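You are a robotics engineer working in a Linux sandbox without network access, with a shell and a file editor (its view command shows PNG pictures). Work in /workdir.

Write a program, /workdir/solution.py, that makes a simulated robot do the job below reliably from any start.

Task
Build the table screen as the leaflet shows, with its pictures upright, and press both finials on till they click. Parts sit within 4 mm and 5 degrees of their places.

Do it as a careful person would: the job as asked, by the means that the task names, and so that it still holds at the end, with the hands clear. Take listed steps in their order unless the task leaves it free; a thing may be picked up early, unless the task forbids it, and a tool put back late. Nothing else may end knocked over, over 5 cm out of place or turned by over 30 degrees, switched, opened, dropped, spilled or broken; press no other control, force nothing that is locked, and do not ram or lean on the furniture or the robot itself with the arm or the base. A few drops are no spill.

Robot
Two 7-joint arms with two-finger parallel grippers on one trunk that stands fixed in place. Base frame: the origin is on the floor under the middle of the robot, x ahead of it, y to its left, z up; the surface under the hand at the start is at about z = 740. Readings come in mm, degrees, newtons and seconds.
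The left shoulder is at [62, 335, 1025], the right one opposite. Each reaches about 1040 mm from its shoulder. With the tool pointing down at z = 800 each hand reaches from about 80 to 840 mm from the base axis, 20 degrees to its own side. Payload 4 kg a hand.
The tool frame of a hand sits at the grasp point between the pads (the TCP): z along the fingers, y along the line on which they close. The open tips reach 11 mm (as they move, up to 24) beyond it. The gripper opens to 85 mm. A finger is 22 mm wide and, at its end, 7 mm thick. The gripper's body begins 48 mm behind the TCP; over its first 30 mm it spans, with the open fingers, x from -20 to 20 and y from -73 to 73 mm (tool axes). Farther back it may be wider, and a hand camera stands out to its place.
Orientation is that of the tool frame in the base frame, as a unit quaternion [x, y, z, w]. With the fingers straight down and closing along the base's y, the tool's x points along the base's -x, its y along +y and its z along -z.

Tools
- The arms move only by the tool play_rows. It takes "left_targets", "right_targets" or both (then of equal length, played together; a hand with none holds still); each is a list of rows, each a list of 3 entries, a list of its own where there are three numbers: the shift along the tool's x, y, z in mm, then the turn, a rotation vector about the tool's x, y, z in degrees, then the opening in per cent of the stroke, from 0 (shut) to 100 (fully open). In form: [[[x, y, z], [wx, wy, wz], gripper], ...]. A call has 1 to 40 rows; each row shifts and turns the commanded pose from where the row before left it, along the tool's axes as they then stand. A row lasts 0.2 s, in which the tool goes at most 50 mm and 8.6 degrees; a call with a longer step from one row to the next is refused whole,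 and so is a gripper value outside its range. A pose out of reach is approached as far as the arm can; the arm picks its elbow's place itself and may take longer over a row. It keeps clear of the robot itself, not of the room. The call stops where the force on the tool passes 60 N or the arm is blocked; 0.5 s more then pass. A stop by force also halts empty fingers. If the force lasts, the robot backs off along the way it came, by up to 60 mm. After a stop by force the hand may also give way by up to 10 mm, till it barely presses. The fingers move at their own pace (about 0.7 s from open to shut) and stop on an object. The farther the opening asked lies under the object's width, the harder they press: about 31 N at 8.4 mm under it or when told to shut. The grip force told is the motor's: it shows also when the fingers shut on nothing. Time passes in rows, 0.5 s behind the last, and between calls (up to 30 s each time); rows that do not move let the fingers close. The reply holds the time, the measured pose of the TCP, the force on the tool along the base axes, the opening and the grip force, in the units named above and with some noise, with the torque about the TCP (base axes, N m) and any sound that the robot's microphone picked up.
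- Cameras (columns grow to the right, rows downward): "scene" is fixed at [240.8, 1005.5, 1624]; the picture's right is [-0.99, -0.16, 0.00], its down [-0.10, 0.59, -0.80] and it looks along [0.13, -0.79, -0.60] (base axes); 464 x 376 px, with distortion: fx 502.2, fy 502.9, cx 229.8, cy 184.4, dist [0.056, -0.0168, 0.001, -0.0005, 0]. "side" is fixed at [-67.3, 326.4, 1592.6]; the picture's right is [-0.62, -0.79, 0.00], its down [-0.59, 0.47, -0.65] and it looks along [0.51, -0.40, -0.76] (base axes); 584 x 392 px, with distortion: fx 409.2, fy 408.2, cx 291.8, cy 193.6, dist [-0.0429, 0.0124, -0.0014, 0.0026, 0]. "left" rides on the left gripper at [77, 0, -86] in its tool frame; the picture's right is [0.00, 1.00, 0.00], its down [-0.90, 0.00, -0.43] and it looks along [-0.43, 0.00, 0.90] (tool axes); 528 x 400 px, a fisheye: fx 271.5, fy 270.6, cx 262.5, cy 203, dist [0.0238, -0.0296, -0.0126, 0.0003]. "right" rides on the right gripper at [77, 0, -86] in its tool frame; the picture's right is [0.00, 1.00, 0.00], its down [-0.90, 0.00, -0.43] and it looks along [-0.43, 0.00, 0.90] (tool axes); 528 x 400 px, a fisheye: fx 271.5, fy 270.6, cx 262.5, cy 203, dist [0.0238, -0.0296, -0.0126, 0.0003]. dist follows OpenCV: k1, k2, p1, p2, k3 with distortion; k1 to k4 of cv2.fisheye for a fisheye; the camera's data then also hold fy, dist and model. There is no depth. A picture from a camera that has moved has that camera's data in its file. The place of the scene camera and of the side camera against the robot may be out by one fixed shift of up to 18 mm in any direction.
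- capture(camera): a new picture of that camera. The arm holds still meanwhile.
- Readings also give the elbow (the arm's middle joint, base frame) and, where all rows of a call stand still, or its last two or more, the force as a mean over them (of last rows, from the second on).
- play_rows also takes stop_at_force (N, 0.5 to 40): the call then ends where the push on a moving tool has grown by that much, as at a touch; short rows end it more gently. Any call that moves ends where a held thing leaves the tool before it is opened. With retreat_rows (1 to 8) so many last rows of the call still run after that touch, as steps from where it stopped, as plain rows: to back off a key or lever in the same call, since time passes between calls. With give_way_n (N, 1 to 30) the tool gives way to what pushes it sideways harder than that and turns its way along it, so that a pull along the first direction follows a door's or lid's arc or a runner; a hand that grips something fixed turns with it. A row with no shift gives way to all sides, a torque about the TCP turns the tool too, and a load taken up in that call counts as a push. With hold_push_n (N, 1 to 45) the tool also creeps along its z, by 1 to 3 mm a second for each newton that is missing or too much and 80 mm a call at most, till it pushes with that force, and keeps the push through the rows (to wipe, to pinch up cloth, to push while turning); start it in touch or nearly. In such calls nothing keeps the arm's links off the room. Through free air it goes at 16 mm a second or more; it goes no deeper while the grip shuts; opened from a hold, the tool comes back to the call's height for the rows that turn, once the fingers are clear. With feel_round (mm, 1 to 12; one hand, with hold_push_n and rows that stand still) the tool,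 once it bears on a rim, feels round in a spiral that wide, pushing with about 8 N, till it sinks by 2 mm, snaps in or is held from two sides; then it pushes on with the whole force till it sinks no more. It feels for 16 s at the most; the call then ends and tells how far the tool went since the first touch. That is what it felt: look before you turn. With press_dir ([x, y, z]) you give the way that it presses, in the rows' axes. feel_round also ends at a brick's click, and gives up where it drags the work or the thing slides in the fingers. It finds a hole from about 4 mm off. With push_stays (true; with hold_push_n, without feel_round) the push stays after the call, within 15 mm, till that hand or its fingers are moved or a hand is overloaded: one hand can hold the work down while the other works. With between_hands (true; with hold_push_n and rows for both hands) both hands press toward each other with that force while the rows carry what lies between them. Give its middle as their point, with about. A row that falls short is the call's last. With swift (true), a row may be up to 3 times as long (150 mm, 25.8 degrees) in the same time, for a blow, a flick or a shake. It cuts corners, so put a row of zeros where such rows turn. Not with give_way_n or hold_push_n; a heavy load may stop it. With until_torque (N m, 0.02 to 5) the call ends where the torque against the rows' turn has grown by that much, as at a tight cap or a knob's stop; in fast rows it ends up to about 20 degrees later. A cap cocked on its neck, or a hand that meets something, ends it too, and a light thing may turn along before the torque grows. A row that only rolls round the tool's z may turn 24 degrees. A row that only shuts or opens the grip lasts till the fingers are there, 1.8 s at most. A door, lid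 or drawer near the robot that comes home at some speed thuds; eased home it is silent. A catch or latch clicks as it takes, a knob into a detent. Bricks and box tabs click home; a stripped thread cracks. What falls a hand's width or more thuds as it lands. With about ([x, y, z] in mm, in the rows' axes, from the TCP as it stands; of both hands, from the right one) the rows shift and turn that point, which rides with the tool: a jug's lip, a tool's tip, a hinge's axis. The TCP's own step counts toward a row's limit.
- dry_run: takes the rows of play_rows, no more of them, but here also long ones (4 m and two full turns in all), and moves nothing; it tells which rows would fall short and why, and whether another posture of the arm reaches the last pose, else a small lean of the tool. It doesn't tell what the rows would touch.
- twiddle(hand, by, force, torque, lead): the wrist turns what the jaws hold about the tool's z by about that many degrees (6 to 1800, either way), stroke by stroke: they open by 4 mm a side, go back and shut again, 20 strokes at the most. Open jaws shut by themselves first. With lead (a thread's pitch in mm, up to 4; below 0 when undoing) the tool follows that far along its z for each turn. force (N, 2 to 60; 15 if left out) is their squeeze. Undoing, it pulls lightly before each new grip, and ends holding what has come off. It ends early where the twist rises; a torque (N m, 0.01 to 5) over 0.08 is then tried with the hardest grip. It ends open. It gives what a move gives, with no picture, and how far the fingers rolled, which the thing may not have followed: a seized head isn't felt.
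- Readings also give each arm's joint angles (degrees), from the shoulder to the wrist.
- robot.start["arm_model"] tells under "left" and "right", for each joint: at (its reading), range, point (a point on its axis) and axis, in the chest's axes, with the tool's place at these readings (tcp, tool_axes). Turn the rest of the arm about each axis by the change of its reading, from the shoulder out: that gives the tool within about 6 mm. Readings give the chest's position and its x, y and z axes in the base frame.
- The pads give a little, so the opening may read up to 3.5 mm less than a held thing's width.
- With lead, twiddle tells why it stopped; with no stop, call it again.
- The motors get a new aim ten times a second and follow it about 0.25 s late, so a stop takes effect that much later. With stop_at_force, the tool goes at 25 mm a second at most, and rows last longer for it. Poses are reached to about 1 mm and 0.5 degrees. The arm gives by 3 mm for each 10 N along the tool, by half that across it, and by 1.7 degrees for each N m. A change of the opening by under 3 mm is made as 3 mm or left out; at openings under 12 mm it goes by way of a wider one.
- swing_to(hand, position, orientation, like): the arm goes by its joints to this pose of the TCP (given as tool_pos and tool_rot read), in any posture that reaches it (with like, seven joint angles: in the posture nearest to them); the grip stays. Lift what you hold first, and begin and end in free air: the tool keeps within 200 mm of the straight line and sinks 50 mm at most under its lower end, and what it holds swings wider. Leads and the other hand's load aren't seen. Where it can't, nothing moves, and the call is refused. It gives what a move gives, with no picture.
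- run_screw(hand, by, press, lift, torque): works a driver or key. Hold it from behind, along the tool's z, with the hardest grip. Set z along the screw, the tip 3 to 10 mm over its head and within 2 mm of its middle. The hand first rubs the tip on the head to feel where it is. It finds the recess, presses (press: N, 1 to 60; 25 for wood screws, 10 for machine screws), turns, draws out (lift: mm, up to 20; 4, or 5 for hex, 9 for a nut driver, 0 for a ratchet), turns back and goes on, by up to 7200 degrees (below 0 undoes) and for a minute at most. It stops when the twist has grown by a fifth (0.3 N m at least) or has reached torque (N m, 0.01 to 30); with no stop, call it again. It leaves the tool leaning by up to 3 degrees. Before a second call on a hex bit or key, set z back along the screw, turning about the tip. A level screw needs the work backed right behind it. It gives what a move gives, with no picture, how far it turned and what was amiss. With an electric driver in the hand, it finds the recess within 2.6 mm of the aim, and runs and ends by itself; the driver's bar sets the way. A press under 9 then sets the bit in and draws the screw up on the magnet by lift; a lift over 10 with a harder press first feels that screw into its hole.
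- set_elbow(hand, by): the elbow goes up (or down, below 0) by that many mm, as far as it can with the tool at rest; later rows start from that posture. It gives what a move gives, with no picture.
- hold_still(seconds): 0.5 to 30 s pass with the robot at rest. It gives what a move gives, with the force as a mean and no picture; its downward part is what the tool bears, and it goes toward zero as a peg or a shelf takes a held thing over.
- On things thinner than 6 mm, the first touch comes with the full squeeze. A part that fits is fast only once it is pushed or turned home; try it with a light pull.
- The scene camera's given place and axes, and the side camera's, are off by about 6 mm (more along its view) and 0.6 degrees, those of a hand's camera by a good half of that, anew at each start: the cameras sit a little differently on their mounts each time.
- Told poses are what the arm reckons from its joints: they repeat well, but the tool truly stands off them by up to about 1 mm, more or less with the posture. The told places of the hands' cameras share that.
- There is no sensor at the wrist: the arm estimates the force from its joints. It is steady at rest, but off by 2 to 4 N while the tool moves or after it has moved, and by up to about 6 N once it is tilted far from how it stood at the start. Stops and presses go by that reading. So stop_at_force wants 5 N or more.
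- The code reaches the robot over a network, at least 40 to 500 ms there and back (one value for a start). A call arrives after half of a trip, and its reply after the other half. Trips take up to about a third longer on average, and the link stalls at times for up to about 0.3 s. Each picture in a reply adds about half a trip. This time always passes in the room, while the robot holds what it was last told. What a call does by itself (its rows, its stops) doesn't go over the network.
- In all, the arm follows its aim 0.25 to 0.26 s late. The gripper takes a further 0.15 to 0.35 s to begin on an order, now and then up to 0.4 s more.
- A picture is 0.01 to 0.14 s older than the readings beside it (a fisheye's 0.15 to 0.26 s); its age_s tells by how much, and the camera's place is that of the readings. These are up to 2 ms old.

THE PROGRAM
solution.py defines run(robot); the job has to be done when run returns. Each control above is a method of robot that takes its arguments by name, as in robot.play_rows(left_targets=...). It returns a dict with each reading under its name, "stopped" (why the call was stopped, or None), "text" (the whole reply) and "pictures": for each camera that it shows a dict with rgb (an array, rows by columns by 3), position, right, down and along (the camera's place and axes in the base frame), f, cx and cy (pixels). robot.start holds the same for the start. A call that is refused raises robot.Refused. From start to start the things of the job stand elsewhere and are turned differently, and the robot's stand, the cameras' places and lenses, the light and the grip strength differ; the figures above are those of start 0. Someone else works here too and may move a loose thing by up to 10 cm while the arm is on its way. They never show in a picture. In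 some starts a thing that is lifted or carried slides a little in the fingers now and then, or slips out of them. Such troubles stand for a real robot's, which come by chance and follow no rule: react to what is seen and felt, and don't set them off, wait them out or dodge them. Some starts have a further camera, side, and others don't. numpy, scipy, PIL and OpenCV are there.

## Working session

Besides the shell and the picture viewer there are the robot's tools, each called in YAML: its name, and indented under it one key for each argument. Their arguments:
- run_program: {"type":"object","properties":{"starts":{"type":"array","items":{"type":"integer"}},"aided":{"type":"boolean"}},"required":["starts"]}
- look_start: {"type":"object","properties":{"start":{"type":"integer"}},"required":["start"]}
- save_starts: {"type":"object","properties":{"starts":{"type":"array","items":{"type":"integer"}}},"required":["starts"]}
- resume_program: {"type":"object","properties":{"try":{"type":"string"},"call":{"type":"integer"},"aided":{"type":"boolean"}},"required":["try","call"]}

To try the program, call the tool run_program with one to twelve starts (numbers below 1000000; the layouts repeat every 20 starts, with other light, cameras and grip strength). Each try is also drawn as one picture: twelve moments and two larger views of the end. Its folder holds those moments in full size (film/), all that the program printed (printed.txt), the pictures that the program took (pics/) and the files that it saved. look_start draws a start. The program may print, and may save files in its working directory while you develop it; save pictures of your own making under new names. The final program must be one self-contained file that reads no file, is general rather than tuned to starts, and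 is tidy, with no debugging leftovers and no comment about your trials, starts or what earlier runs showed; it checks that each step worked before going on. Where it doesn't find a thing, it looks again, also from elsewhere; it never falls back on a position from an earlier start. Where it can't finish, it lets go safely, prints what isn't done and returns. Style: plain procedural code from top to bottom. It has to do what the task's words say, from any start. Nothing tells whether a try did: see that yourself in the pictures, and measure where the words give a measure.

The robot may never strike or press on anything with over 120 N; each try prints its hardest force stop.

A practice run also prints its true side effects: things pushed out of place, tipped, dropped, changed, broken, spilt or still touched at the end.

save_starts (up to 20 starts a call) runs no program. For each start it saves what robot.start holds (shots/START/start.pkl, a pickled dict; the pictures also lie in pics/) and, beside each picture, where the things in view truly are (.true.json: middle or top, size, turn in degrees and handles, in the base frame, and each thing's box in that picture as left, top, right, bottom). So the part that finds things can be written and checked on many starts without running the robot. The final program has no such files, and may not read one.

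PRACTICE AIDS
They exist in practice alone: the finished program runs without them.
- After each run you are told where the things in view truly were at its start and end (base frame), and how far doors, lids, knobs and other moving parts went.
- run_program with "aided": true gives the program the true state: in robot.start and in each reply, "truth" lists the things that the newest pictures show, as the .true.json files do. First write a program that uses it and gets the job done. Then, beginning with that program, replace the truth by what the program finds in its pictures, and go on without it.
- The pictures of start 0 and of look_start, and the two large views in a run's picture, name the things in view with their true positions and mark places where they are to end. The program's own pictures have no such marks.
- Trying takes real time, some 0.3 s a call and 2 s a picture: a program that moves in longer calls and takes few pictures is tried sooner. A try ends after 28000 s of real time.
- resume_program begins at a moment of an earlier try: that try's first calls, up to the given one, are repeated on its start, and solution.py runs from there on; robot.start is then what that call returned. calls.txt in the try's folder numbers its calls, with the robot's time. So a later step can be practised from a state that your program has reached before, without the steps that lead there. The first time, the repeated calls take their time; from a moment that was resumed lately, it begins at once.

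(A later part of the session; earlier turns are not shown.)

View /workdir/v/a.png

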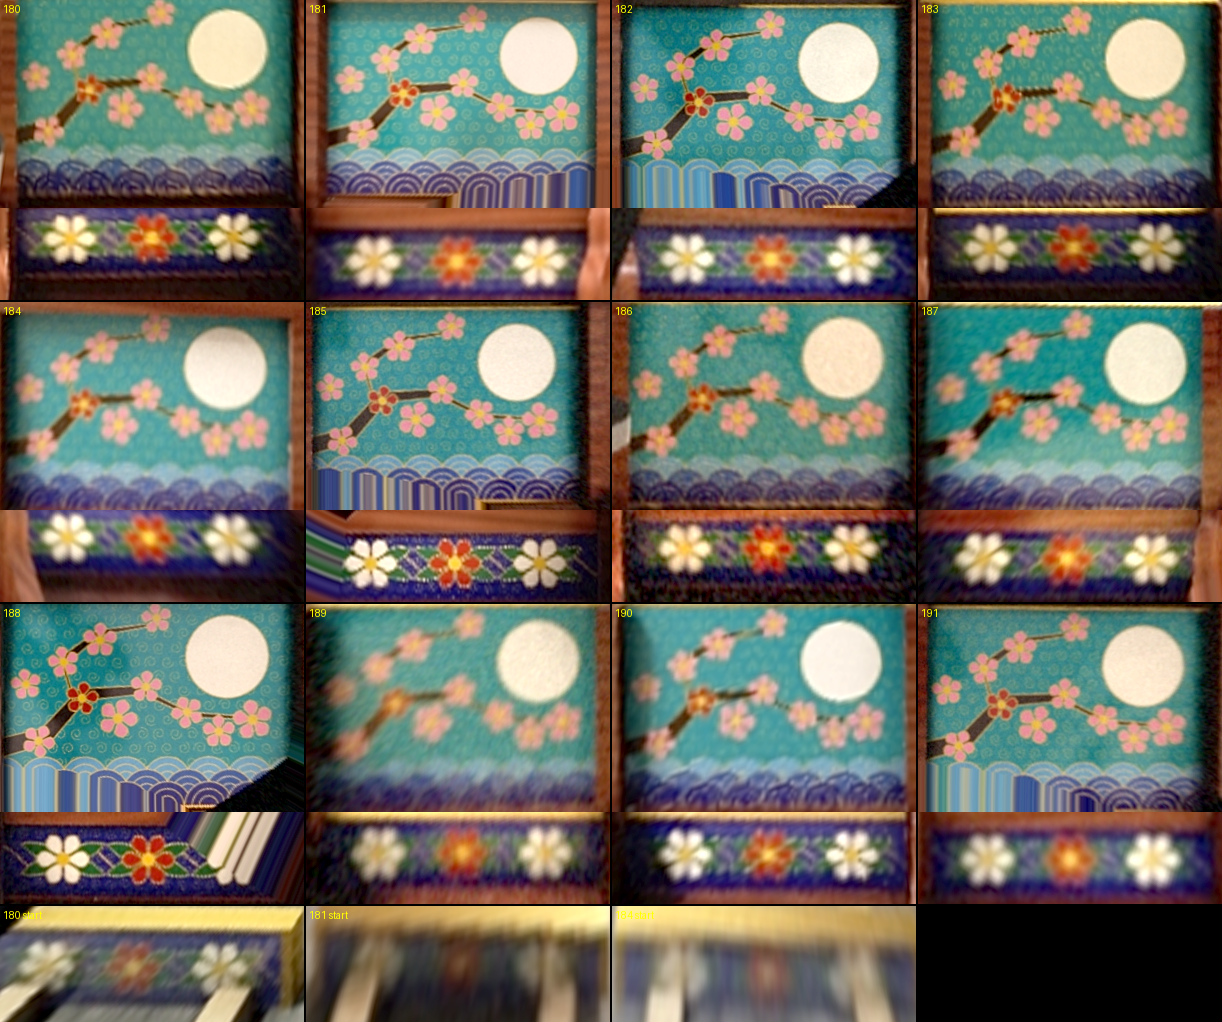

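run_program:
  starts: [192,193,194,195,196,197,198,199]
  aided: false

```text
start 192: the program ran to its end; ended at 1171 s after 583 calls; force stops 0; side effects: none; picture: runs/032_start192/film.png
truly, at the start (base frame, mm): screen base middle [454.0, 5.0, 756.0], turned -30.0 degrees; carved brace middle [527.0, -227.0, 789.0], turned -90.0 degrees; carved brace middle [527.0, -289.0, 789.0], turned -90.0 degrees; carved brace middle [527.0, -351.0, 789.0], turned -90.0 degrees; carved brace middle [527.0, -413.0, 789.0], turned -90.0 degrees; grooved post middle [615.0, -270.0, 851.0], turned -180.0 degrees; grooved post middle [615.0, -370.0, 851.0], turned -180.0 degrees; narrow panel middle [571.0, 288.0, 769.0], turned -91.0 degrees; middle rail middle [511.0, 289.0, 756.0], turned -91.0 degrees; plum blossom panel middle [641.0, 287.0, 801.0], turned -91.0 degrees; top rail middle [382.0, 231.0, 751.0], turned 97.0 degrees; brass finial middle [444.0, -208.0, 758.0], turned 165.0 degrees; brass finial middle [411.0, -426.0, 749.0], turned 118.0 degrees; post board middle [545.0, -320.0, 755.0], turned -90.0 degrees; panel board middle [546.0, 288.0, 751.0], turned -91.0 degrees
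truly, at the end (base frame, mm): screen base middle [454.0, 5.0, 756.0], turned -30.0 degrees; carved brace middle [369.0, 16.0, 798.0], turned 150.0 degrees; carved brace middle [401.0, 74.0, 798.0], turned -30.0 degrees; carved brace middle [507.0, -64.0, 798.0], turned 150.0 degrees; carved brace middle [540.0, -6.0, 798.0], turned -30.0 degrees; grooved post middle [385.0, 45.0, 855.0], turned -30.0 degrees; grooved post middle [524.0, -35.0, 855.0], turned 150.0 degrees; narrow panel middle [454.0, 5.0, 793.0], turned -30.0 degrees; middle rail middle [455.0, 4.0, 820.0], turned 150.0 degrees; plum blossom panel middle [455.0, 5.0, 879.0], turned 150.0 degrees; top rail middle [454.0, 5.0, 951.0], turned 150.0 degrees; brass finial middle [382.0, 46.0, 960.0], turned -112.0 degrees; brass finial middle [526.0, -36.0, 960.0], turned -128.0 degrees; post board middle [545.0, -320.0, 755.0], turned -90.0 degrees; panel board middle [546.0, 288.0, 751.0], turned -91.0 degrees
The screen is built.

start 193: the program ran to its end; ended at 1361 s after 629 calls; force stops 0; side effects: none; picture: runs/032_start193/film.png
truly, at the start (base frame, mm): screen base middle [442.0, 96.0, 756.0], turned -39.0 degrees; carved brace middle [433.0, -177.0, 789.0], turned -94.0 degrees; carved brace middle [429.0, -239.0, 789.0], turned -94.0 degrees; carved brace middle [424.0, -301.0, 789.0], turned -94.0 degrees; carved brace middle [420.0, -363.0, 789.0], turned -94.0 degrees; grooved post middle [518.0, -226.0, 851.0], turned 176.0 degrees; grooved post middle [511.0, -326.0, 851.0], turned 176.0 degrees; narrow panel middle [467.0, 394.0, 769.0], turned -109.0 degrees; middle rail middle [511.0, 484.0, 756.0], turned 163.0 degrees; plum blossom panel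 middle [533.0, 371.0, 801.0], turned -109.0 degrees; top rail middle [314.0, 456.0, 764.0], turned -123.0 degrees; brass finial middle [317.0, -175.0, 749.0], turned -116.0 degrees; brass finial middle [521.0, -185.0, 758.0], turned 109.0 degrees; post board middle [445.0, -271.0, 755.0], turned -94.0 degrees; screen leaflet middle [778.0, 90.0, 873.0], turned -83.0 degrees; panel board middle [444.0, 402.0, 751.0], turned -109.0 degrees
truly, at the end (base frame, mm): screen base middle [443.0, 97.0, 756.0], turned -39.0 degrees; carved brace middle [526.0, 72.0, 798.0], turned -39.0 degrees; carved brace middle [484.0, 20.0, 798.0], turned 141.0 degrees; carved brace middle [402.0, 173.0, 798.0], turned -39.0 degrees; carved brace middle [360.0, 121.0, 798.0], turned 141.0 degrees; grooved post middle [505.0, 46.0, 854.0], turned 141.0 degrees; grooved post middle [381.0, 147.0, 854.0], turned -39.0 degrees; narrow panel middle [442.0, 97.0, 793.0], turned -39.0 degrees; middle rail middle [442.0, 97.0, 820.0], turned 141.0 degrees; plum blossom panel middle [442.0, 96.0, 879.0], turned -39.0 degrees; top rail middle [443.0, 97.0, 951.0], turned 141.0 degrees; brass finial middle [378.0, 149.0, 960.0], turned -123.0 degrees; brass finial middle [507.0, 44.0, 960.0], turned -77.0 degrees; panel board middle [444.0, 402.0, 751.0], turned -109.0 degrees; post board middle [445.0, -271.0, 755.0], turned -94.0 degrees
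Trying again: the right arm's swing ended early: stopped (right hand): the arm was blocked (upper arm on something outside); the commanded pose is now the measured one
Trying again: the right arm's swing ended early: stopped (right hand): the arm was blocked (upper arm on something outside); the commanded pose is now the measured one
Trying again: the right arm's swing ended early: stopped (right hand): the arm was blocked (upper arm on something outside); the commanded pose is now the measured one
The screen is built.

start 194: the program ran to its end; ended at 1140 s after 525 calls; force stops 0; side effects: none; picture: runs/032_start194/film.png
truly, at the start (base frame, mm): screen base middle [525.0, 57.0, 756.0], turned 49.0 degrees; carved brace middle [527.0, -177.0, 789.0], turned -90.0 degrees; carved brace middle [527.0, -239.0, 789.0], turned -90.0 degrees; carved brace middle [527.0, -301.0, 789.0], turned -90.0 degrees; carved brace middle [527.0, -363.0, 789.0], turned -90.0 degrees; grooved post middle [615.0, -220.0, 851.0], turned -180.0 degrees; grooved post middle [615.0, -320.0, 851.0], turned -180.0 degrees; narrow panel middle [565.0, 354.0, 769.0], turned -88.0 degrees; middle rail middle [481.0, 425.0, 756.0], turned 137.0 degrees; plum blossom panel middle [635.0, 356.0, 801.0], turned -88.0 degrees; top rail middle [544.0, 226.0, 765.0], turned -168.0 degrees; brass finial middle [594.0, -405.0, 749.0], turned -122.0 degrees; brass finial middle [452.0, -376.0, 758.0], turned -80.0 degrees; post board middle [545.0, -270.0, 755.0], turned -90.0 degrees; panel board middle [540.0, 354.0, 751.0], turned -88.0 degrees; screen leaflet middle [878.0, -44.0, 873.0], turned -90.0 degrees
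truly, at the end (base frame, mm): screen base middle [524.0, 58.0, 756.0], turned 49.0 degrees; carved brace middle [497.0, -25.0, 798.0], turned -131.0 degrees; carved brace middle [447.0, 19.0, 798.0], turned 49.0 degrees; carved brace middle [601.0, 96.0, 798.0], turned -131.0 degrees; carved brace middle [551.0, 140.0, 798.0], turned 49.0 degrees; grooved post middle [472.0, -3.0, 854.0], turned 49.0 degrees; grooved post middle [576.0, 118.0, 854.0], turned -130.0 degrees; narrow panel middle [524.0, 57.0, 793.0], turned -131.0 degrees; middle rail middle [524.0, 57.0, 820.0], turned -131.0 degrees; plum blossom panel middle [525.0, 58.0, 879.0], turned -131.0 degrees; top rail middle [524.0, 57.0, 951.0], turned -131.0 degrees; brass finial middle [578.0, 121.0, 960.0], turned -137.0 degrees; brass finial middle [470.0, -6.0, 960.0], turned -122.0 degrees; post board middle [545.0, -270.0, 755.0], turned -90.0 degrees; panel board middle [540.0, 354.0, 751.0], turned -88.0 degrees
The screen is built.

start 195: the program ran to its end; ended at 1055 s after 555 calls; force stops 0; side effects: none; picture: runs/032_start195/film.png
truly, at the start (base frame, mm): screen base middle [453.0, 18.0, 756.0], turned -49.0 degrees; carved brace middle [413.0, -195.0, 789.0], turned -95.0 degrees; carved brace middle [407.0, -257.0, 789.0], turned -95.0 degrees; carved brace middle [402.0, -318.0, 789.0], turned -95.0 degrees; carved brace middle [396.0, -380.0, 789.0], turned -95.0 degrees; grooved post middle [497.0, -245.0, 851.0], turned 175.0 degrees; grooved post middle [488.0, -345.0, 851.0], turned 175.0 degrees; narrow panel middle [469.0, 418.0, 769.0], turned -112.0 degrees; middle rail middle [423.0, 371.0, 756.0], turned -111.0 degrees; plum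 blossom panel middle [534.0, 392.0, 801.0], turned -112.0 degrees; top rail middle [313.0, 417.0, 767.0], turned -117.0 degrees; brass finial middle [459.0, -224.0, 758.0], turned 67.0 degrees; brass finial middle [336.0, -119.0, 749.0], turned -127.0 degrees; post board middle [423.0, -289.0, 755.0], turned -95.0 degrees; screen leaflet middle [743.0, 60.0, 873.0], turned -83.0 degrees; panel board middle [446.0, 428.0, 751.0], turned -112.0 degrees
truly, at the end (base frame, mm): screen base middle [453.0, 19.0, 756.0], turned -49.0 degrees; carved brace middle [530.0, -20.0, 798.0], turned -49.0 degrees; carved brace middle [481.0, -64.0, 798.0], turned 131.0 degrees; carved brace middle [426.0, 101.0, 798.0], turned -49.0 degrees; carved brace middle [376.0, 57.0, 798.0], turned 131.0 degrees; grooved post middle [506.0, -42.0, 855.0], turned 131.0 degrees; grooved post middle [401.0, 79.0, 855.0], turned -49.0 degrees; narrow panel middle [453.0, 18.0, 793.0], turned -49.0 degrees; middle rail middle [453.0, 19.0, 820.0], turned 131.0 degrees; plum blossom panel middle [453.0, 19.0, 879.0], turned 131.0 degrees; top rail middle [454.0, 19.0, 951.0], turned -49.0 degrees; brass finial middle [399.0, 81.0, 960.0], turned 107.0 degrees; brass finial middle [508.0, -44.0, 960.0], turned 33.0 degrees; panel board middle [446.0, 428.0, 751.0], turned -112.0 degrees; post board middle [423.0, -289.0, 755.0], turned -95.0 degrees
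The screen is built.

start 196: the program ran to its end; ended at 1028 s after 511 calls; force stops 0; side effects: none; picture: runs/032_start196/film.png
truly, at the start (base frame, mm): screen base middle [528.0, -31.0, 756.0], turned -76.0 degrees; carved brace middle [571.0, -227.0, 789.0], turned -92.0 degrees; carved brace middle [568.0, -289.0, 789.0], turned -92.0 degrees; carved brace middle [566.0, -351.0, 789.0], turned -92.0 degrees; carved brace middle [563.0, -413.0, 789.0], turned -92.0 degrees; grooved post middle [658.0, -274.0, 851.0], turned 178.0 degrees; grooved post middle [654.0, -374.0, 851.0], turned 178.0 degrees; narrow panel middle [614.0, 368.0, 769.0], turned -81.0 degrees; middle rail middle [555.0, 358.0, 756.0], turned -81.0 degrees; plum blossom panel middle [683.0, 379.0, 801.0], turned -81.0 degrees; top rail middle [464.0, 420.0, 767.0], turned -72.0 degrees; brass finial middle [694.0, -327.0, 758.0], turned -45.0 degrees; brass finial middle [481.0, -421.0, 758.0], turned -38.0 degrees; post board middle [586.0, -321.0, 755.0], turned -92.0 degrees
truly, at the end (base frame, mm): screen base middle [528.0, -32.0, 756.0], turned -75.0 degrees; carved brace middle [580.0, -101.0, 798.0], turned -75.0 degrees; carved brace middle [516.0, -117.0, 798.0], turned 105.0 degrees; carved brace middle [539.0, 54.0, 798.0], turned -75.0 degrees; carved brace middle [475.0, 38.0, 798.0], turned 105.0 degrees; grooved post middle [548.0, -109.0, 854.0], turned 105.0 degrees; grooved post middle [508.0, 45.0, 855.0], turned -76.0 degrees; narrow panel middle [528.0, -33.0, 793.0], turned -76.0 degrees; middle rail middle [527.0, -31.0, 820.0], turned -75.0 degrees; plum blossom panel middle [528.0, -32.0, 879.0], turned 105.0 degrees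; top rail middle [528.0, -32.0, 951.0], turned -75.0 degrees; brass finial middle [507.0, 48.0, 960.0], turned 157.0 degrees; brass finial middle [549.0, -112.0, 960.0], turned -114.0 degrees; post board middle [586.0, -321.0, 755.0], turned -92.0 degrees; panel board middle [590.0, 364.0, 751.0], turned -81.0 degrees
The screen is built.

start 197: the program ran to its end; ended at 1309 s after 661 calls; force stops 0; side effects: none; picture: runs/032_start197/film.png
truly, at the start (base frame, mm): screen base middle [383.0, 30.0, 756.0], turned 174.0 degrees; carved brace middle [435.0, -139.0, 789.0], turned -84.0 degrees; carved brace middle [441.0, -200.0, 789.0], turned -84.0 degrees; carved brace middle [447.0, -262.0, 789.0], turned -84.0 degrees; carved brace middle [453.0, -324.0, 789.0], turned -84.0 degrees; grooved post middle [528.0, -173.0, 851.0], turned -174.0 degrees; grooved post middle [537.0, -272.0, 851.0], turned -174.0 degrees; narrow panel middle [519.0, 418.0, 769.0], turned -91.0 degrees; middle rail middle [434.0, 360.0, 756.0], turned 93.0 degrees; plum blossom panel middle [589.0, 417.0, 801.0], turned -91.0 degrees; top rail middle [332.0, 298.0, 749.0], turned -94.0 degrees; brass finial middle [367.0, -146.0, 758.0], turned -59.0 degrees; brass finial middle [365.0, -351.0, 758.0], turned -144.0 degrees; post board middle [463.0, -229.0, 755.0], turned -84.0 degrees; screen leaflet middle [770.0, 117.0, 873.0], turned -92.0 degrees; panel board middle [494.0, 418.0, 751.0], turned -91.0 degrees
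truly, at the end (base frame, mm): screen base middle [383.0, 29.0, 756.0], turned 174.0 degrees; carved brace middle [466.0, 54.0, 798.0], turned -6.0 degrees; carved brace middle [459.0, -12.0, 798.0], turned 174.0 degrees; carved brace middle [307.0, 71.0, 798.0], turned -6.0 degrees; carved brace middle [300.0, 5.0, 798.0], turned 174.0 degrees; grooved post middle [463.0, 21.0, 854.0], turned 174.0 degrees; grooved post middle [303.0, 38.0, 854.0], turned -6.0 degrees; narrow panel middle [383.0, 29.0, 793.0], turned -6.0 degrees; middle rail middle [383.0, 29.0, 820.0], turned 174.0 degrees; plum blossom panel middle [383.0, 29.0, 879.0], turned -6.0 degrees; top rail middle [383.0, 29.0, 951.0], turned 174.0 degrees; brass finial middle [299.0, 38.0, 960.0], turned -90.0 degrees; brass finial middle [466.0, 20.0, 960.0], turned -74.0 degrees; panel board middle [494.0, 418.0, 751.0], turned -91.0 degrees; post board middle [463.0, -229.0, 755.0], turned -84.0 degrees
Trying again: the brace does not sit in its place
Trying again: the post has slid in the fingers
The screen is built.

start 198: the program ran to its end; ended at 1609 s after 854 calls; force stops 0; side effects: none; picture: runs/032_start198/film.png
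truly, at the start (base frame, mm): screen base middle [442.0, 5.0, 756.0], turned 9.0 degrees; carved brace middle [530.0, -188.0, 789.0], turned -95.0 degrees; carved brace middle [524.0, -250.0, 789.0], turned -95.0 degrees; carved brace middle [519.0, -312.0, 789.0], turned -95.0 degrees; carved brace middle [513.0, -373.0, 789.0], turned -95.0 degrees; grooved post middle [614.0, -239.0, 851.0], turned 175.0 degrees; grooved post middle [605.0, -339.0, 851.0], turned 175.0 degrees; narrow panel middle [551.0, 325.0, 769.0], turned -107.0 degrees; middle rail middle [493.0, 342.0, 756.0], turned -107.0 degrees; plum blossom panel middle [617.0, 304.0, 801.0], turned -107.0 degrees; top rail middle [424.0, 394.0, 767.0], turned 44.0 degrees; brass finial middle [675.0, -130.0, 749.0], turned -122.0 degrees; brass finial middle [648.0, -283.0, 758.0], turned 102.0 degrees; post board middle [540.0, -282.0, 755.0], turned -95.0 degrees; panel board middle [527.0, 332.0, 751.0], turned -107.0 degrees
truly, at the end (base frame, mm): screen base middle [442.0, 5.0, 756.0], turned 9.0 degrees; carved brace middle [369.0, -41.0, 798.0], turned -171.0 degrees; carved brace middle [358.0, 25.0, 798.0], turned 9.0 degrees; carved brace middle [526.0, -15.0, 798.0], turned -171.0 degrees; carved brace middle [516.0, 50.0, 798.0], turned 9.0 degrees; grooved post middle [363.0, -8.0, 854.0], turned 9.0 degrees; grooved post middle [521.0, 17.0, 854.0], turned -171.0 degrees; narrow panel middle [443.0, 5.0, 793.0], turned 9.0 degrees; middle rail middle [442.0, 5.0, 820.0], turned 9.0 degrees; plum blossom panel middle [441.0, 5.0, 879.0], turned -171.0 degrees; top rail middle [443.0, 4.0, 951.0], turned 9.0 degrees; brass finial middle [360.0, -8.0, 960.0], turned 1.0 degrees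; brass finial middle [525.0, 18.0, 960.0], turned -119.0 degrees; post board middle [540.0, -282.0, 755.0], turned -95.0 degrees; panel board middle [527.0, 332.0, 751.0], turned -107.0 degrees
Trying again: the brace does not line up
Trying again: the brace has slid in the fingers
Trying again: the brace does not line up
Trying again: the brace does not line up
Trying again: the narrow panel slipped out of the left hand
Trying again: the middle rail slipped out of the left hand
The screen is built.

start 199: the program ran to its end; ended at 1251 s after 541 calls; force stops 0; side effects: none; picture: runs/032_start199/film.png
truly, at the start (base frame, mm): screen base middle [387.0, -110.0, 756.0], turned 121.0 degrees; carved brace middle [450.0, -301.0, 789.0], turned -88.0 degrees; carved brace middle [452.0, -363.0, 789.0], turned -88.0 degrees; carved brace middle [454.0, -425.0, 789.0], turned -88.0 degrees; carved brace middle [456.0, -487.0, 789.0], turned -88.0 degrees; grooved post middle [540.0, -341.0, 851.0], turned -178.0 degrees; grooved post middle [543.0, -441.0, 851.0], turned -178.0 degrees; narrow panel middle [521.0, 274.0, 769.0], turned -87.0 degrees; middle rail middle [507.0, 150.0, 755.0], turned 167.0 degrees; plum blossom panel middle [591.0, 278.0, 801.0], turned -87.0 degrees; top rail middle [396.0, 268.0, 767.0], turned -87.0 degrees; brass finial middle [568.0, -282.0, 758.0], turned 102.0 degrees; brass finial middle [348.0, -235.0, 749.0], turned -53.0 degrees; post board middle [471.0, -394.0, 755.0], turned -88.0 degrees; screen leaflet middle [776.0, -124.0, 873.0], turned -85.0 degrees; panel board middle [496.0, 273.0, 751.0], turned -87.0 degrees
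truly, at the end (base frame, mm): screen base middle [387.0, -109.0, 756.0], turned 121.0 degrees; carved brace middle [456.0, -161.0, 798.0], turned -59.0 degrees; carved brace middle [399.0, -195.0, 798.0], turned 121.0 degrees; carved brace middle [374.0, -24.0, 798.0], turned -59.0 degrees; carved brace middle [318.0, -57.0, 798.0], turned 121.0 degrees; grooved post middle [428.0, -178.0, 854.0], turned 120.0 degrees; grooved post middle [346.0, -40.0, 854.0], turned -60.0 degrees; narrow panel middle [387.0, -110.0, 793.0], turned -59.0 degrees; middle rail middle [387.0, -109.0, 820.0], turned 121.0 degrees; plum blossom panel middle [387.0, -109.0, 879.0], turned 121.0 degrees; top rail middle [387.0, -109.0, 951.0], turned 121.0 degrees; brass finial middle [344.0, -37.0, 960.0], turned -51.0 degrees; brass finial middle [430.0, -181.0, 960.0], turned -172.0 degrees; post board middle [471.0, -394.0, 755.0], turned -88.0 degrees; panel board middle [496.0, 273.0, 751.0], turned -87.0 degrees
The screen is built.
```

```bash
cd /workdir; cmp solution.py /tmp/solution_031.py && echo same; cat runs/032_start193/printed.txt; head -75 runs/032_start193/calls.txt | tr '\n' ';'; echo; grep -c . runs/032_start193/calls.txt; grep -v "s \(swing_to\|play_rows\|hold_still\|capture\)$" runs/032_start193/calls.txt | head; ls runs/032_start193/film; grep -l "upper arm on" runs/*/notes.txt runs/*/printed.txt 2>/dev/null
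```

```text
same
Trying again: the right arm's swing ended early: stopped (right hand): the arm was blocked (upper arm on something outside); the commanded pose is now the measured one
Trying again: the right arm's swing ended early: stopped (right hand): the arm was blocked (upper arm on something outside); the commanded pose is now the measured one
Trying again: the right arm's swing ended early: stopped (right hand): the arm was blocked (upper arm on something outside); the commanded pose is now the measured one
The screen is built.
1 3.9 s swing_to;2 4.9 s play_rows;3 6.3 s play_rows;4 7.7 s hold_still;5 8.0 s capture;6 12.1 s swing_to;7 13.4 s hold_still;8 13.7 s capture;9 24.4 s swing_to;10 25.8 s hold_still;11 26.1 s capture;12 29.1 s swing_to;13 30.5 s hold_still;14 30.9 s capture;15 32.0 s play_rows;16 36.5 s swing_to;17 37.8 s hold_still;18 38.1 s capture;19 55.4 s swing_to;20 56.8 s hold_still;21 57.1 s capture;22 65.5 s swing_to;23 66.8 s hold_still;24 67.1 s capture;25 70.1 s swing_to;26 71.5 s hold_still;27 71.8 s capture;28 103.8 s play_rows;29 106.9 s swing_to;30 108.3 s play_rows;31 109.7 s hold_still;32 110.1 s capture;33 111.5 s play_rows;34 113.8 s play_rows;35 116.0 s play_rows;36 117.4 s play_rows;37 120.7 s play_rows;38 123.9 s swing_to;39 135.1 s swing_to;40 138.1 s swing_to;41 141.1 s swing_to;42 143.1 s play_rows;43 144.5 s hold_still;44 144.8 s capture;45 145.2 s capture;46 146.7 s play_rows;47 149.8 s play_rows;48 151.2 s hold_still;49 151.5 s capture;50 151.9 s capture;51 153.4 s play_rows;52 155.8 s play_rows;53 157.1 s hold_still;54 157.4 s capture;55 157.8 s capture;56 160.1 s play_rows;57 161.2 s play_rows;58 162.4 s play_rows;59 164.1 s play_rows;60 167.6 s play_rows;61 168.9 s hold_still;62 169.3 s capture;63 169.8 s capture;64 172.1 s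 play_rows;65 180.4 s swing_to;66 181.8 s hold_still;67 182.2 s capture;68 183.4 s play_rows;69 185.6 s play_rows;70 187.9 s play_rows;71 189.6 s play_rows;72 192.7 s play_rows;73 194.2 s play_rows;74 202.4 s swing_to;75 203.8 s play_rows;
629
00_0s.png
01_55s.png
02_124s.png
03_160s.png
04_228s.png
05_319s.png
06_451s.png
07_637s.png
08_877s.png
09_1032s.png
10_1209s.png
11_1361s.png
runs/005_start0/printed.txt
runs/009_start8/printed.txt
runs/010_start17/printed.txt
runs/032_start193/printed.txt
```

View /workdir/runs/032_start193/film.png

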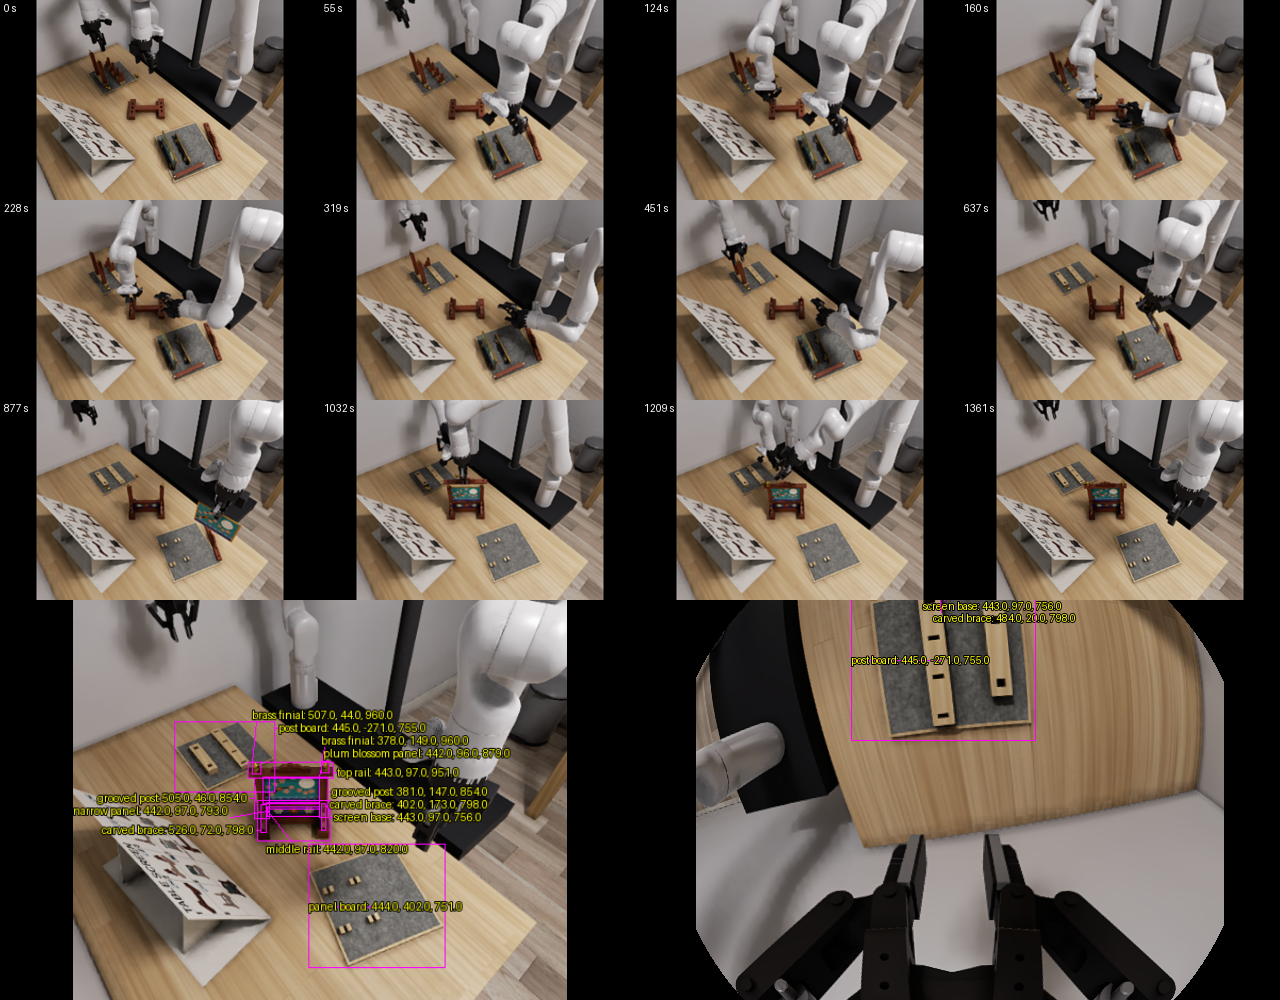

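```bash
cd /workdir; tools/build.sh; grep -h "upper arm on" runs/005_start0/printed.txt runs/009_start8/printed.txt runs/010_start17/printed.txt | cut -c1-200 | head -5
```

```text
2144 solution.py
right move [ 372.  -290.   797.5] err [  0.8   2.5 134.7] [-1.2 -0.6  0.6] stopped in row 4 (right hand): the arm was blocked (upper arm on something outside); the commanded pose is now the measured o
<run_path>.Trouble: the right arm's swing ended early: stopped (right hand): the arm was blocked (upper arm on something outside); the commanded pose is now the measured one
<run_path>.Trouble: the right arm's swing ended early: stopped (right hand): the arm was blocked (upper arm on something outside); the commanded pose is now the measured one
```

run_program:
  starts: [193]
  aided: true

```text
start 193: the program ran to its end; ended at 1246 s after 580 calls; force stops 0; side effects: none; picture: runs/033_start193/film.png
truly, at the start (base frame, mm): screen base middle [442.0, 96.0, 756.0], turned -39.0 degrees; carved brace middle [433.0, -177.0, 789.0], turned -94.0 degrees; carved brace middle [429.0, -239.0, 789.0], turned -94.0 degrees; carved brace middle [424.0, -301.0, 789.0], turned -94.0 degrees; carved brace middle [420.0, -363.0, 789.0], turned -94.0 degrees; grooved post middle [518.0, -226.0, 851.0], turned 176.0 degrees; grooved post middle [511.0, -326.0, 851.0], turned 176.0 degrees; narrow panel middle [467.0, 394.0, 769.0], turned -109.0 degrees; middle rail middle [511.0, 484.0, 756.0], turned 163.0 degrees; plum blossom panel middle [533.0, 371.0, 801.0], turned -109.0 degrees; top rail middle [314.0, 456.0, 764.0], turned -123.0 degrees; brass finial middle [317.0, -175.0, 749.0], turned -116.0 degrees; brass finial middle [521.0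, -185.0, 758.0], turned 109.0 degrees; post board middle [445.0, -271.0, 755.0], turned -94.0 degrees; screen leaflet middle [778.0, 90.0, 873.0], turned -83.0 degrees; panel board middle [444.0, 402.0, 751.0], turned -109.0 degrees
truly, at the end (base frame, mm): screen base middle [443.0, 97.0, 756.0], turned -39.0 degrees; carved brace middle [526.0, 71.0, 798.0], turned -40.0 degrees; carved brace middle [483.0, 20.0, 798.0], turned 141.0 degrees; carved brace middle [402.0, 173.0, 798.0], turned -39.0 degrees; carved brace middle [360.0, 122.0, 798.0], turned 141.0 degrees; grooved post middle [505.0, 46.0, 855.0], turned 141.0 degrees; grooved post middle [381.0, 148.0, 855.0], turned -39.0 degrees; narrow panel middle [442.0, 97.0, 793.0], turned -39.0 degrees; middle rail middle [442.0, 97.0, 820.0], turned 141.0 degrees; plum blossom panel middle [442.0, 97.0, 879.0], turned -39.0 degrees; top rail middle [443.0, 96.0, 951.0], turned 141.0 degrees; brass finial middle [507.0, 44.0, 960.0], turned -78.0 degrees; brass finial middle [378.0, 150.0, 960.0], turned -77.0 degrees; panel board middle [443.0, 402.0, 751.0], turned -109.0 degrees; post board middle [445.0, -271.0, 755.0], turned -94.0 degrees
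Trying again: the brace has slid in the fingers
Trying again: the right arm's swing ended early: stopped (right hand): the arm was blocked (upper arm on something outside); the commanded pose is now the measured one
The screen is built.
real 1215 cpu 155 sim 1246.0
```

```bash
cd /workdir; cp /tmp/solution_031.py solution.py; export OMP_NUM_THREADS=1; grep -n "blocked" runs/033_start193/notes.txt | cut -c1-120; cat > /tmp/t.py <<'E'
import sys; sys.path.insert(0,'tools')
from dbg import *
m=module(); R=Run(m,'033_start193')
for i,(n,k,o) in enumerate(R.L):
    if isinstance(o,dict) and 'blocked' in (o.get('stopped') or ''):
        sn=[x for x in R.S if x[1]<i][-1]; R.restore(sn)
        print(i,n,sn[0],'wall y',m.of_kind('wall')[0]['pose'][1,3],'shoulder',m.arms['right']['points'][1])
        prev=[e[2] for e in R.L[:i] if isinstance(e[2],dict) and 'right_joint angles' in e[2]][-1]
        a,b,c=np.array(prev['right_joint angles']),np.array(k['like']),np.array(o['right_joint angles'])
        print('from',a,'\nto  ',b,'\nat  ',c,'elbow',o['right_elbow'],o['right_tool_pos'])
        for j in [*m.joint_path(a,b)[::4],b,c]:
            L=m.limbs('right',j); print(np.round(j),[round(m.distance_between(m.of_kind('wall')[0],l,200)) for l in L],np.round(m.forward('right',j)[1][3]))
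        print(o['text'][-400:])
E
python3 /tmp/t.py
```

```text
66:[380 t790] stop: stopped (right hand): the arm was blocked (upper arm on something outside); the commanded pose is no
67:[380 t790] seat_part TROUBLE the right arm's swing ended early: stopped (right hand): the arm was blocked (upper arm 
68:[380 t790] fit_part TROUBLE the right arm's swing ended early: stopped (right hand): the arm was blocked (upper arm o
380 swing_to seat_part wall y -592.0 shoulder [  57.93 -334.88 1024.7 ]
from [ 13.4   9.8  -0.9 132.2  87.6 -43.8 132.8] 
to   [  10.31   69.78    0.    137.7    65.63 -108.2    25.18] 
at   [ 70.9 -27.7  50.  140.9  74.1 -31.5  94. ] elbow [5.2, -513.2, 1400.1] [369.0, -75.4, 1203.0]
[ 13.  10.  -1. 132.  88. -44. 133.] [193, 200] [ 131. -319. 1439.]
[ 13.  20.  -1. 133.  84. -55. 114.] [199, 200] [ 203. -303. 1420.]
[ 12.  31.  -1. 134.  80. -66.  95.] [199, 200] [ 271. -289. 1387.]
[ 12.  41.  -0. 135.  76. -77.  77.] [200, 200] [ 332. -279. 1342.]
[ 11.  52.  -0. 136.  72. -89.  58.] [200, 200] [ 384. -271. 1287.]
[  11.   62.   -0.  137.   68. -100.   39.] [200, 200] [ 426. -266. 1223.]
[  10.   70.    0.  138.   66. -108.   25.] [200, 200] [ 450. -265. 1170.]
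[ 71. -28.  50. 141.  74. -32.  94.] [3, 31] [   5. -513. 1399.]
rip_force: 0.1
right_joint angles: [70.9, -27.7, 50.0, 140.9, 74.1, -31.5, 94.0]
right_elbow: [5.2, -513.2, 1400.1]
the right upper arm leant on something, up to 27 N
chest position: [0.0, 0.0, 1024.7]
chest axes: [[1.0, 0.0, 0.0], [0.0, 1.0, 0.0], [0.0, 0.0, 1.0]]
stops so far: 1
stopped (right hand): the arm was blocked (upper arm on something outside); the commanded pose is now the measured one
```

```bash
cd /workdir; export OMP_NUM_THREADS=1; cat > /tmp/sw.py <<'E'
import sys; sys.path.insert(0,'tools')
from dbg import *
out=[]
for f in sorted(glob.glob('runs/0[12]*_start*/log.pkl')+glob.glob('runs/033*/log.pkl')):
    if int(f[5:8])<18: continue
    try: L=pickle.load(open(f,'rb'))
    except Exception as e: continue
    if 'arm_model' not in L[0][2]: continue
    prev=L[0][2]; tprev=prev['time_s']
    for i,(n,k,o) in enumerate(L[1:],1):
        if n=='swing_to':
            h=k['hand']; oth='left' if h=='right' else 'right'
            r=dict(run=f[5:-8],i=i,hand=h,a=np.array(prev[h+'_joint angles']),b=np.array(k['like']),other=np.array(prev[oth+'_joint angles']),w=prev[h+'_gripper_width'],wo=prev[oth+'_gripper_width'],pos=k['position'],ori=k['orientation'],prevname=L[i-1][0])
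            if isinstance(o,dict): r.update(c=np.array(o[h+'_joint angles']),dt=o['time_s']-tprev,stopped=o['stopped'],text=[l for l in o['text'].split('\n') if not l.startswith(('time_s','left','right','chest','head'))])
            else: r.update(refused=o[1])
            out.append(r)
        if isinstance(o,dict):
            tprev=o.get('time_s',tprev)
            if 'left_joint angles' in o: prev=o
pickle.dump(out,open('/tmp/swings.pkl','wb'))
print(len(out),sum('refused' in r for r in out))
import collections
print(collections.Counter(r['refused'][:170] for r in out if 'refused' in r).most_common(8))
print(collections.Counter(l[:60] for r in out for l in r.get('text',[])).most_common(12))
for r in out:
    if 'c' in r and 'left the tool' not in (r['stopped'] or '') and abs(r['c']-r['b']).max()>15: print(r['run'],r['i'],r['hand'],np.round(r['a']),np.round(r['b']),np.round(r['c']),round(r['dt'],1),(r['stopped'] or '')[20:70])
E
python3 /tmp/sw.py | cut -c1-900 | tail -40
```

```text
8595 341
[('it found no way there; nothing moved', 341)]
[('stops so far: 1', 180), ('hardest press of base, trunk or arm so far: 59 N', 154), ('heard: thud', 8), ('stopped (left hand): the held thing left the tool; the comma', 6), ('stopped (right hand): the held thing left the tool; the comm', 5), ('the right forearm leant on something, up to 64 N', 1), ('stopped (right hand): the arm was blocked (forearm on someth', 1), ('the right forearm leant on something, up to 54 N', 1), ('heard: thud, thud', 1), ('the right upper arm leant on something, up to 18 N', 1), ('the right upper arm leant on something, up to 27 N', 1), ('stopped (right hand): the arm was blocked (upper arm on some', 1)]
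024_start69 265 right [28.  7. -3. 82. 34. 89. 42.] [ 83.   0.   0. 106.  67.  69. -18.] [ 62.   1. -22. 105.  67.  70. -18.] 3.8 
024_start70 1132 left [-10.  34.  -5.  84. -70. 103. 121.] [  74.   -2.    0.  116. -102.  -32.  167.] [  58.   -1.  -15.  115. -102.  -32.  166.] 7.7 
027_start144 373 right [  3.  35.  -7.  56.  54.  38. -51.] [-22.  15.   0.  53.   0. 112. 102.] [-34.  25. -14.  52. -11.  78.  40.] 5.3 : the arm was blocked (forearm on something outsid
029_start169 322 right [34.  6. -3. 78. 33. 93. 38.] [ 83.  -1.   0. 101.  65.  72. -13.] [ 58.  -0. -25. 100.  65.  72. -13.] 3.6 
033_start193 380 right [ 13.  10.  -1. 132.  88. -44. 133.] [  10.   70.    0.  138.   66. -108.   25.] [ 71. -28.  50. 141.  74. -32.  94.] 5.1 : the arm was blocked (upper arm on something outs
```

```bash
cd /workdir; export OMP_NUM_THREADS=1; cat > /tmp/t.py <<'E'
import sys; sys.path.insert(0,'tools')
from dbg import *
S=pickle.load(open('/tmp/swings.pkl','rb'))
for r in S:
    if any('leant' in l for l in r.get('text',[])): print(r['run'],r['i'],r['hand'],np.round(r['a']),np.round(r['b']),round(r['dt'],1),[l for l in r['text'] if 'leant' in l], 'other',np.round(r['other']))
D=np.array([abs(r['a']-r['b']) for r in S]); ref=np.array(['refused' in r for r in S]); mx=D.max(1)
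for lo in range(0,360,20):
    k=(mx>=lo)&(mx<lo+20); dts=[r['dt'] for r,kk in zip(S,k) if kk and 'dt' in r and not r['stopped']]
    if k.any(): print(lo,k.sum(),ref[k].sum(),np.round(np.percentile(dts,[0,10,50,90,99]),1) if dts else '')
print('refused, narrow')
seen=set()
for r in S:
    if 'refused' in r and abs(r['a']-r['b']).max()<150:
        key=tuple(np.round(r['b']/20)); 
        if key not in seen: seen.add(key); print(r['run'],r['i'],r['hand'],np.round(r['a']),np.round(r['b']))
E
python3 /tmp/t.py | cut -c1-260 | head -60; grep -h -B1 -A1 "leant" runs/033_start193/notes.txt | cut -c1-200
```

```text
027_start144 373 right [  3.  35.  -7.  56.  54.  38. -51.] [-22.  15.   0.  53.   0. 112. 102.] 5.3 ['the right forearm leant on something, up to 64 N'] other [-23.  12.  -1.  83.   0.  85. 102.]
027_start144 374 right [-34.  25. -14.  52. -11.  78.  40.] [ 16.  37.   0. 106. -88.  29. 122.] 5.3 ['the right forearm leant on something, up to 54 N'] other [-23.  12.  -1.  83.   0.  85. 102.]
029_start168 586 right [ -6.  40. -57. 108.  40.  56. 165.] [ -1.  40. -38. 108.  59.  -6.  71.] 6.0 ['the right upper arm leant on something, up to 18 N'] other [-19.  26.  -2. 120. -48.  85.  72.]
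033_start193 380 right [ 13.  10.  -1. 132.  88. -44. 133.] [  10.   70.    0.  138.   66. -108.   25.] 5.1 ['the right upper arm leant on something, up to 27 N'] other [31. 19. -0. 79.  0. 82.  8.]
0 75 0 [ 1.   1.5  1.8  2.3 12.2]
20 1404 23 [ 1.7  2.3  2.8  3.4 10.3]
40 1678 18 [ 2.5  2.9  3.4  4.1 14.7]
60 1036 43 [ 3.4  3.9  4.4  5.2 14. ]
80 1039 87 [ 4.3  4.6  5.2  6.1 26.4]
100 556 109 [ 5.7  6.1  6.7  9.6 34.6]
120 506 50 [ 6.9  7.2  7.9 14.5 37.1]
140 505 5 [ 7.1  8.   8.5  9.9 30.5]
160 295 0 [ 8.9  9.1  9.6 10.4 36.3]
180 606 3 [ 9.8 10.4 10.6 11.1 12.6]
200 295 1 [10.8 11.2 11.6 12.3 13.4]
220 154 2 [11.8 12.1 12.6 13.9 25.5]
240 75 0 [12.8 13.  13.5 14.5 16.3]
260 64 0 [13.8 14.  14.4 15.2 16.9]
280 48 0 [14.9 15.1 16.  16.8 17.7]
300 199 0 [15.8 16.  16.6 17.3 17.6]
320 60 0 [16.9 17.1 17.3 17.8 18.1]
refused, narrow
018_start1 540 left [  43.   67.    4.   11.  -11.   88. -151.] [-18.  29. -25. 116. -69. 111. -40.]
018_start1 542 left [  43.   67.    4.   11.  -11.   88. -151.] [ 10.  40.   2.  47.  -6.  87. -25.]
018_start1 543 left [  43.   67.    4.   11.  -11.   88. -151.] [ 20.  40.  15.  48.  -8.  87. -22.]
018_start1 544 left [  43.   67.    4.   11.  -11.   88. -151.] [  1.  40. -10.  47.  -3.  87. -27.]
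018_start1 548 left [-12.  33.  -1. 101. -29.  96.   8.] [ -0.  55.   0. 119. -58. 108.  -5.]
018_start1 550 left [-12.  30.  -1.  99. -29. 101.   5.] [-18.  61. -25. 118. -53.  90. -16.]
018_start17 407 right [ 15.  37. -18.  62. -31.  63. -20.] [ 48.  24.   0.  66.   0.  91. 126.]
020_start22 498 right [11. 23. -2. 91. 39.  9. 56.] [ 14.  27.   0. 117.  79. -82. -35.]
020_start32 518 right [  27.   59.   26.   30.  114. -104. -172.] [  33.   44.   12.   43.   58.   -4. -122.]
020_start32 519 right [  27.   59.   26.   30.  114. -104. -172.] [  27.   45.    0.   47.   64.   -9. -126.]
020_start32 520 right [  27.   59.   26.   30.  114. -104. -172.] [  22.   48.  -12.   44.   71.   -4. -130.]
020_start32 523 right [  27.   59.   26.   30.  114. -104. -172.] [  27.   46.    0.   50.   64.  -12. -126.]
020_start32 526 right [  24.   45.   23.   46.   87.  -56. -107.] [ 23.  31.  25.  62.  56. -10. -43.]
020_start32 527 right [  24.   45.   23.   46.   87.  -56. -107.] [ 10.  24.  12.  69.  43.  14. -12.]
020_start32 528 right [  24.   45.   23.   46.   87.  -56. -107.] [33. 24. 36. 70. 42. 14. -9.]
020_start32 529 right [  24.   45.   23.   46.   87.  -56. -107.] [ 22.  24.  24.  70.  43.  14. -51.]
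020_start32 531 right [  24.   45.   23.   46.   87.  -56. -107.] [ 33.  24.  36.  70.  42.  14. -49.]
020_start32 532 right [  24.   45.   23.   46.   87.  -56. -107.] [  44.   26.   49.   70.   40.   14. -137.]
020_start32 533 right [  24.   45.   23.   46.   87.  -56. -107.] [-20.  29. -26.  69.  50.  15.  30.]
020_start32 536 right [  23.   38.   24.   57.   85.  -61. -101.] [ 5. 15. 12. 85. 43.  7. -4.]
020_start32 537 right [  23.   38.   24.   57.   85.  -61. -101.] [-10.  15.  -0.  85.  41.   7.  -1.]
020_start32 540 right [ 19.  32.  24.  65.  86. -65. -97.] [  4.  12.  12.  89.  43.   5. -43.]
020_start32 541 right [ 19.  32.  24.  65.  86. -65. -97.] [-11.  12.  -0.  89.  41.   5. -40.]
020_start32 542 right [ 19.  32.  24.  65.  86. -65. -97.] [-28.  10. -13.  88.  38.   6. -34.]
020_start32 543 right [ 19.  32.  24.  65.  86. -65. -97.] [   4.   12.   12.   89.   43.    5. -133.]
020_start32 545 right [ 15.  28.  25.  71.  87. -70. -95.] [   2.   10.   12.   92.   44.    2. -132.]
020_start32 546 right [ 15.  28.  25.  71.  87. -70. -95.] [ 8. 25. 12. 63. 43. 17. -7.]
020_start32 547 right [ 15.  28.  25.  71.  87. -70. -95.] [15. 25. 25. 63. 39. 17. -4.]
020_start32 548 right [ 15.  28.  25.  71.  87. -70. -95.] [  1.  26.  -0.  63.  48.  17. -11.]
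020_start32 549 right [ 15.  28.  25.  71.  87. -70. -95.] [  8.  25.  12.  63.  43.  17. -47.]
020_start32 550 right [ 15.  28.  25.  71.  87. -70. -95.] [ 15.  25.  25.  63.  39.  17. -44.]
020_start32 551 right [ 15.  28.  25.  71.  87. -70. -95.] [  1.  26.  -0.  63.  48.  17. -51.]
020_start32 552 right [ 15.  28.  25.  71.  87. -70. -95.] [  21.   26.   37.   64.   34.   18. -130.]
020_start32 553 right [ 15.  28.  25.  71.  87. -70. -95.] [ -5.  28. -13.  62.  54.  18.  35.]
020_start32 562 right [ 11.  24.  25.  75.  88. -76. -94.] [13. 23. 13. 65. 44. 14. 35.]
020_start32 563 right [ 11.  24.  25.  75.  88. -76. -94.] [ 7. 24.  0. 65. 49. 14. 31.]
020_start32 564 right [ 11.  24.  25.  75.  88. -76. -94.] [  1.  26. -12.  64.  55.  15.  27.]
020_start32 565 right [ 11.  24.  25.  75.  88. -76. -94.] [25. 27. 13. 70. 44.  4.  8.]
[375 t774] grip l plum panel 5.6 cost 0.0
[380 t790] stop: stopped (right hand): the arm was blocked (upper arm on something outside); the commanded pose is now the measured one ['the right upper arm leant on something, up to 27 N', 'stops so
[380 t790] seat_part TROUBLE the right arm's swing ended early: stopped (right hand): the arm was blocked (upper arm on something outside); the commanded pose is now the measured one
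```

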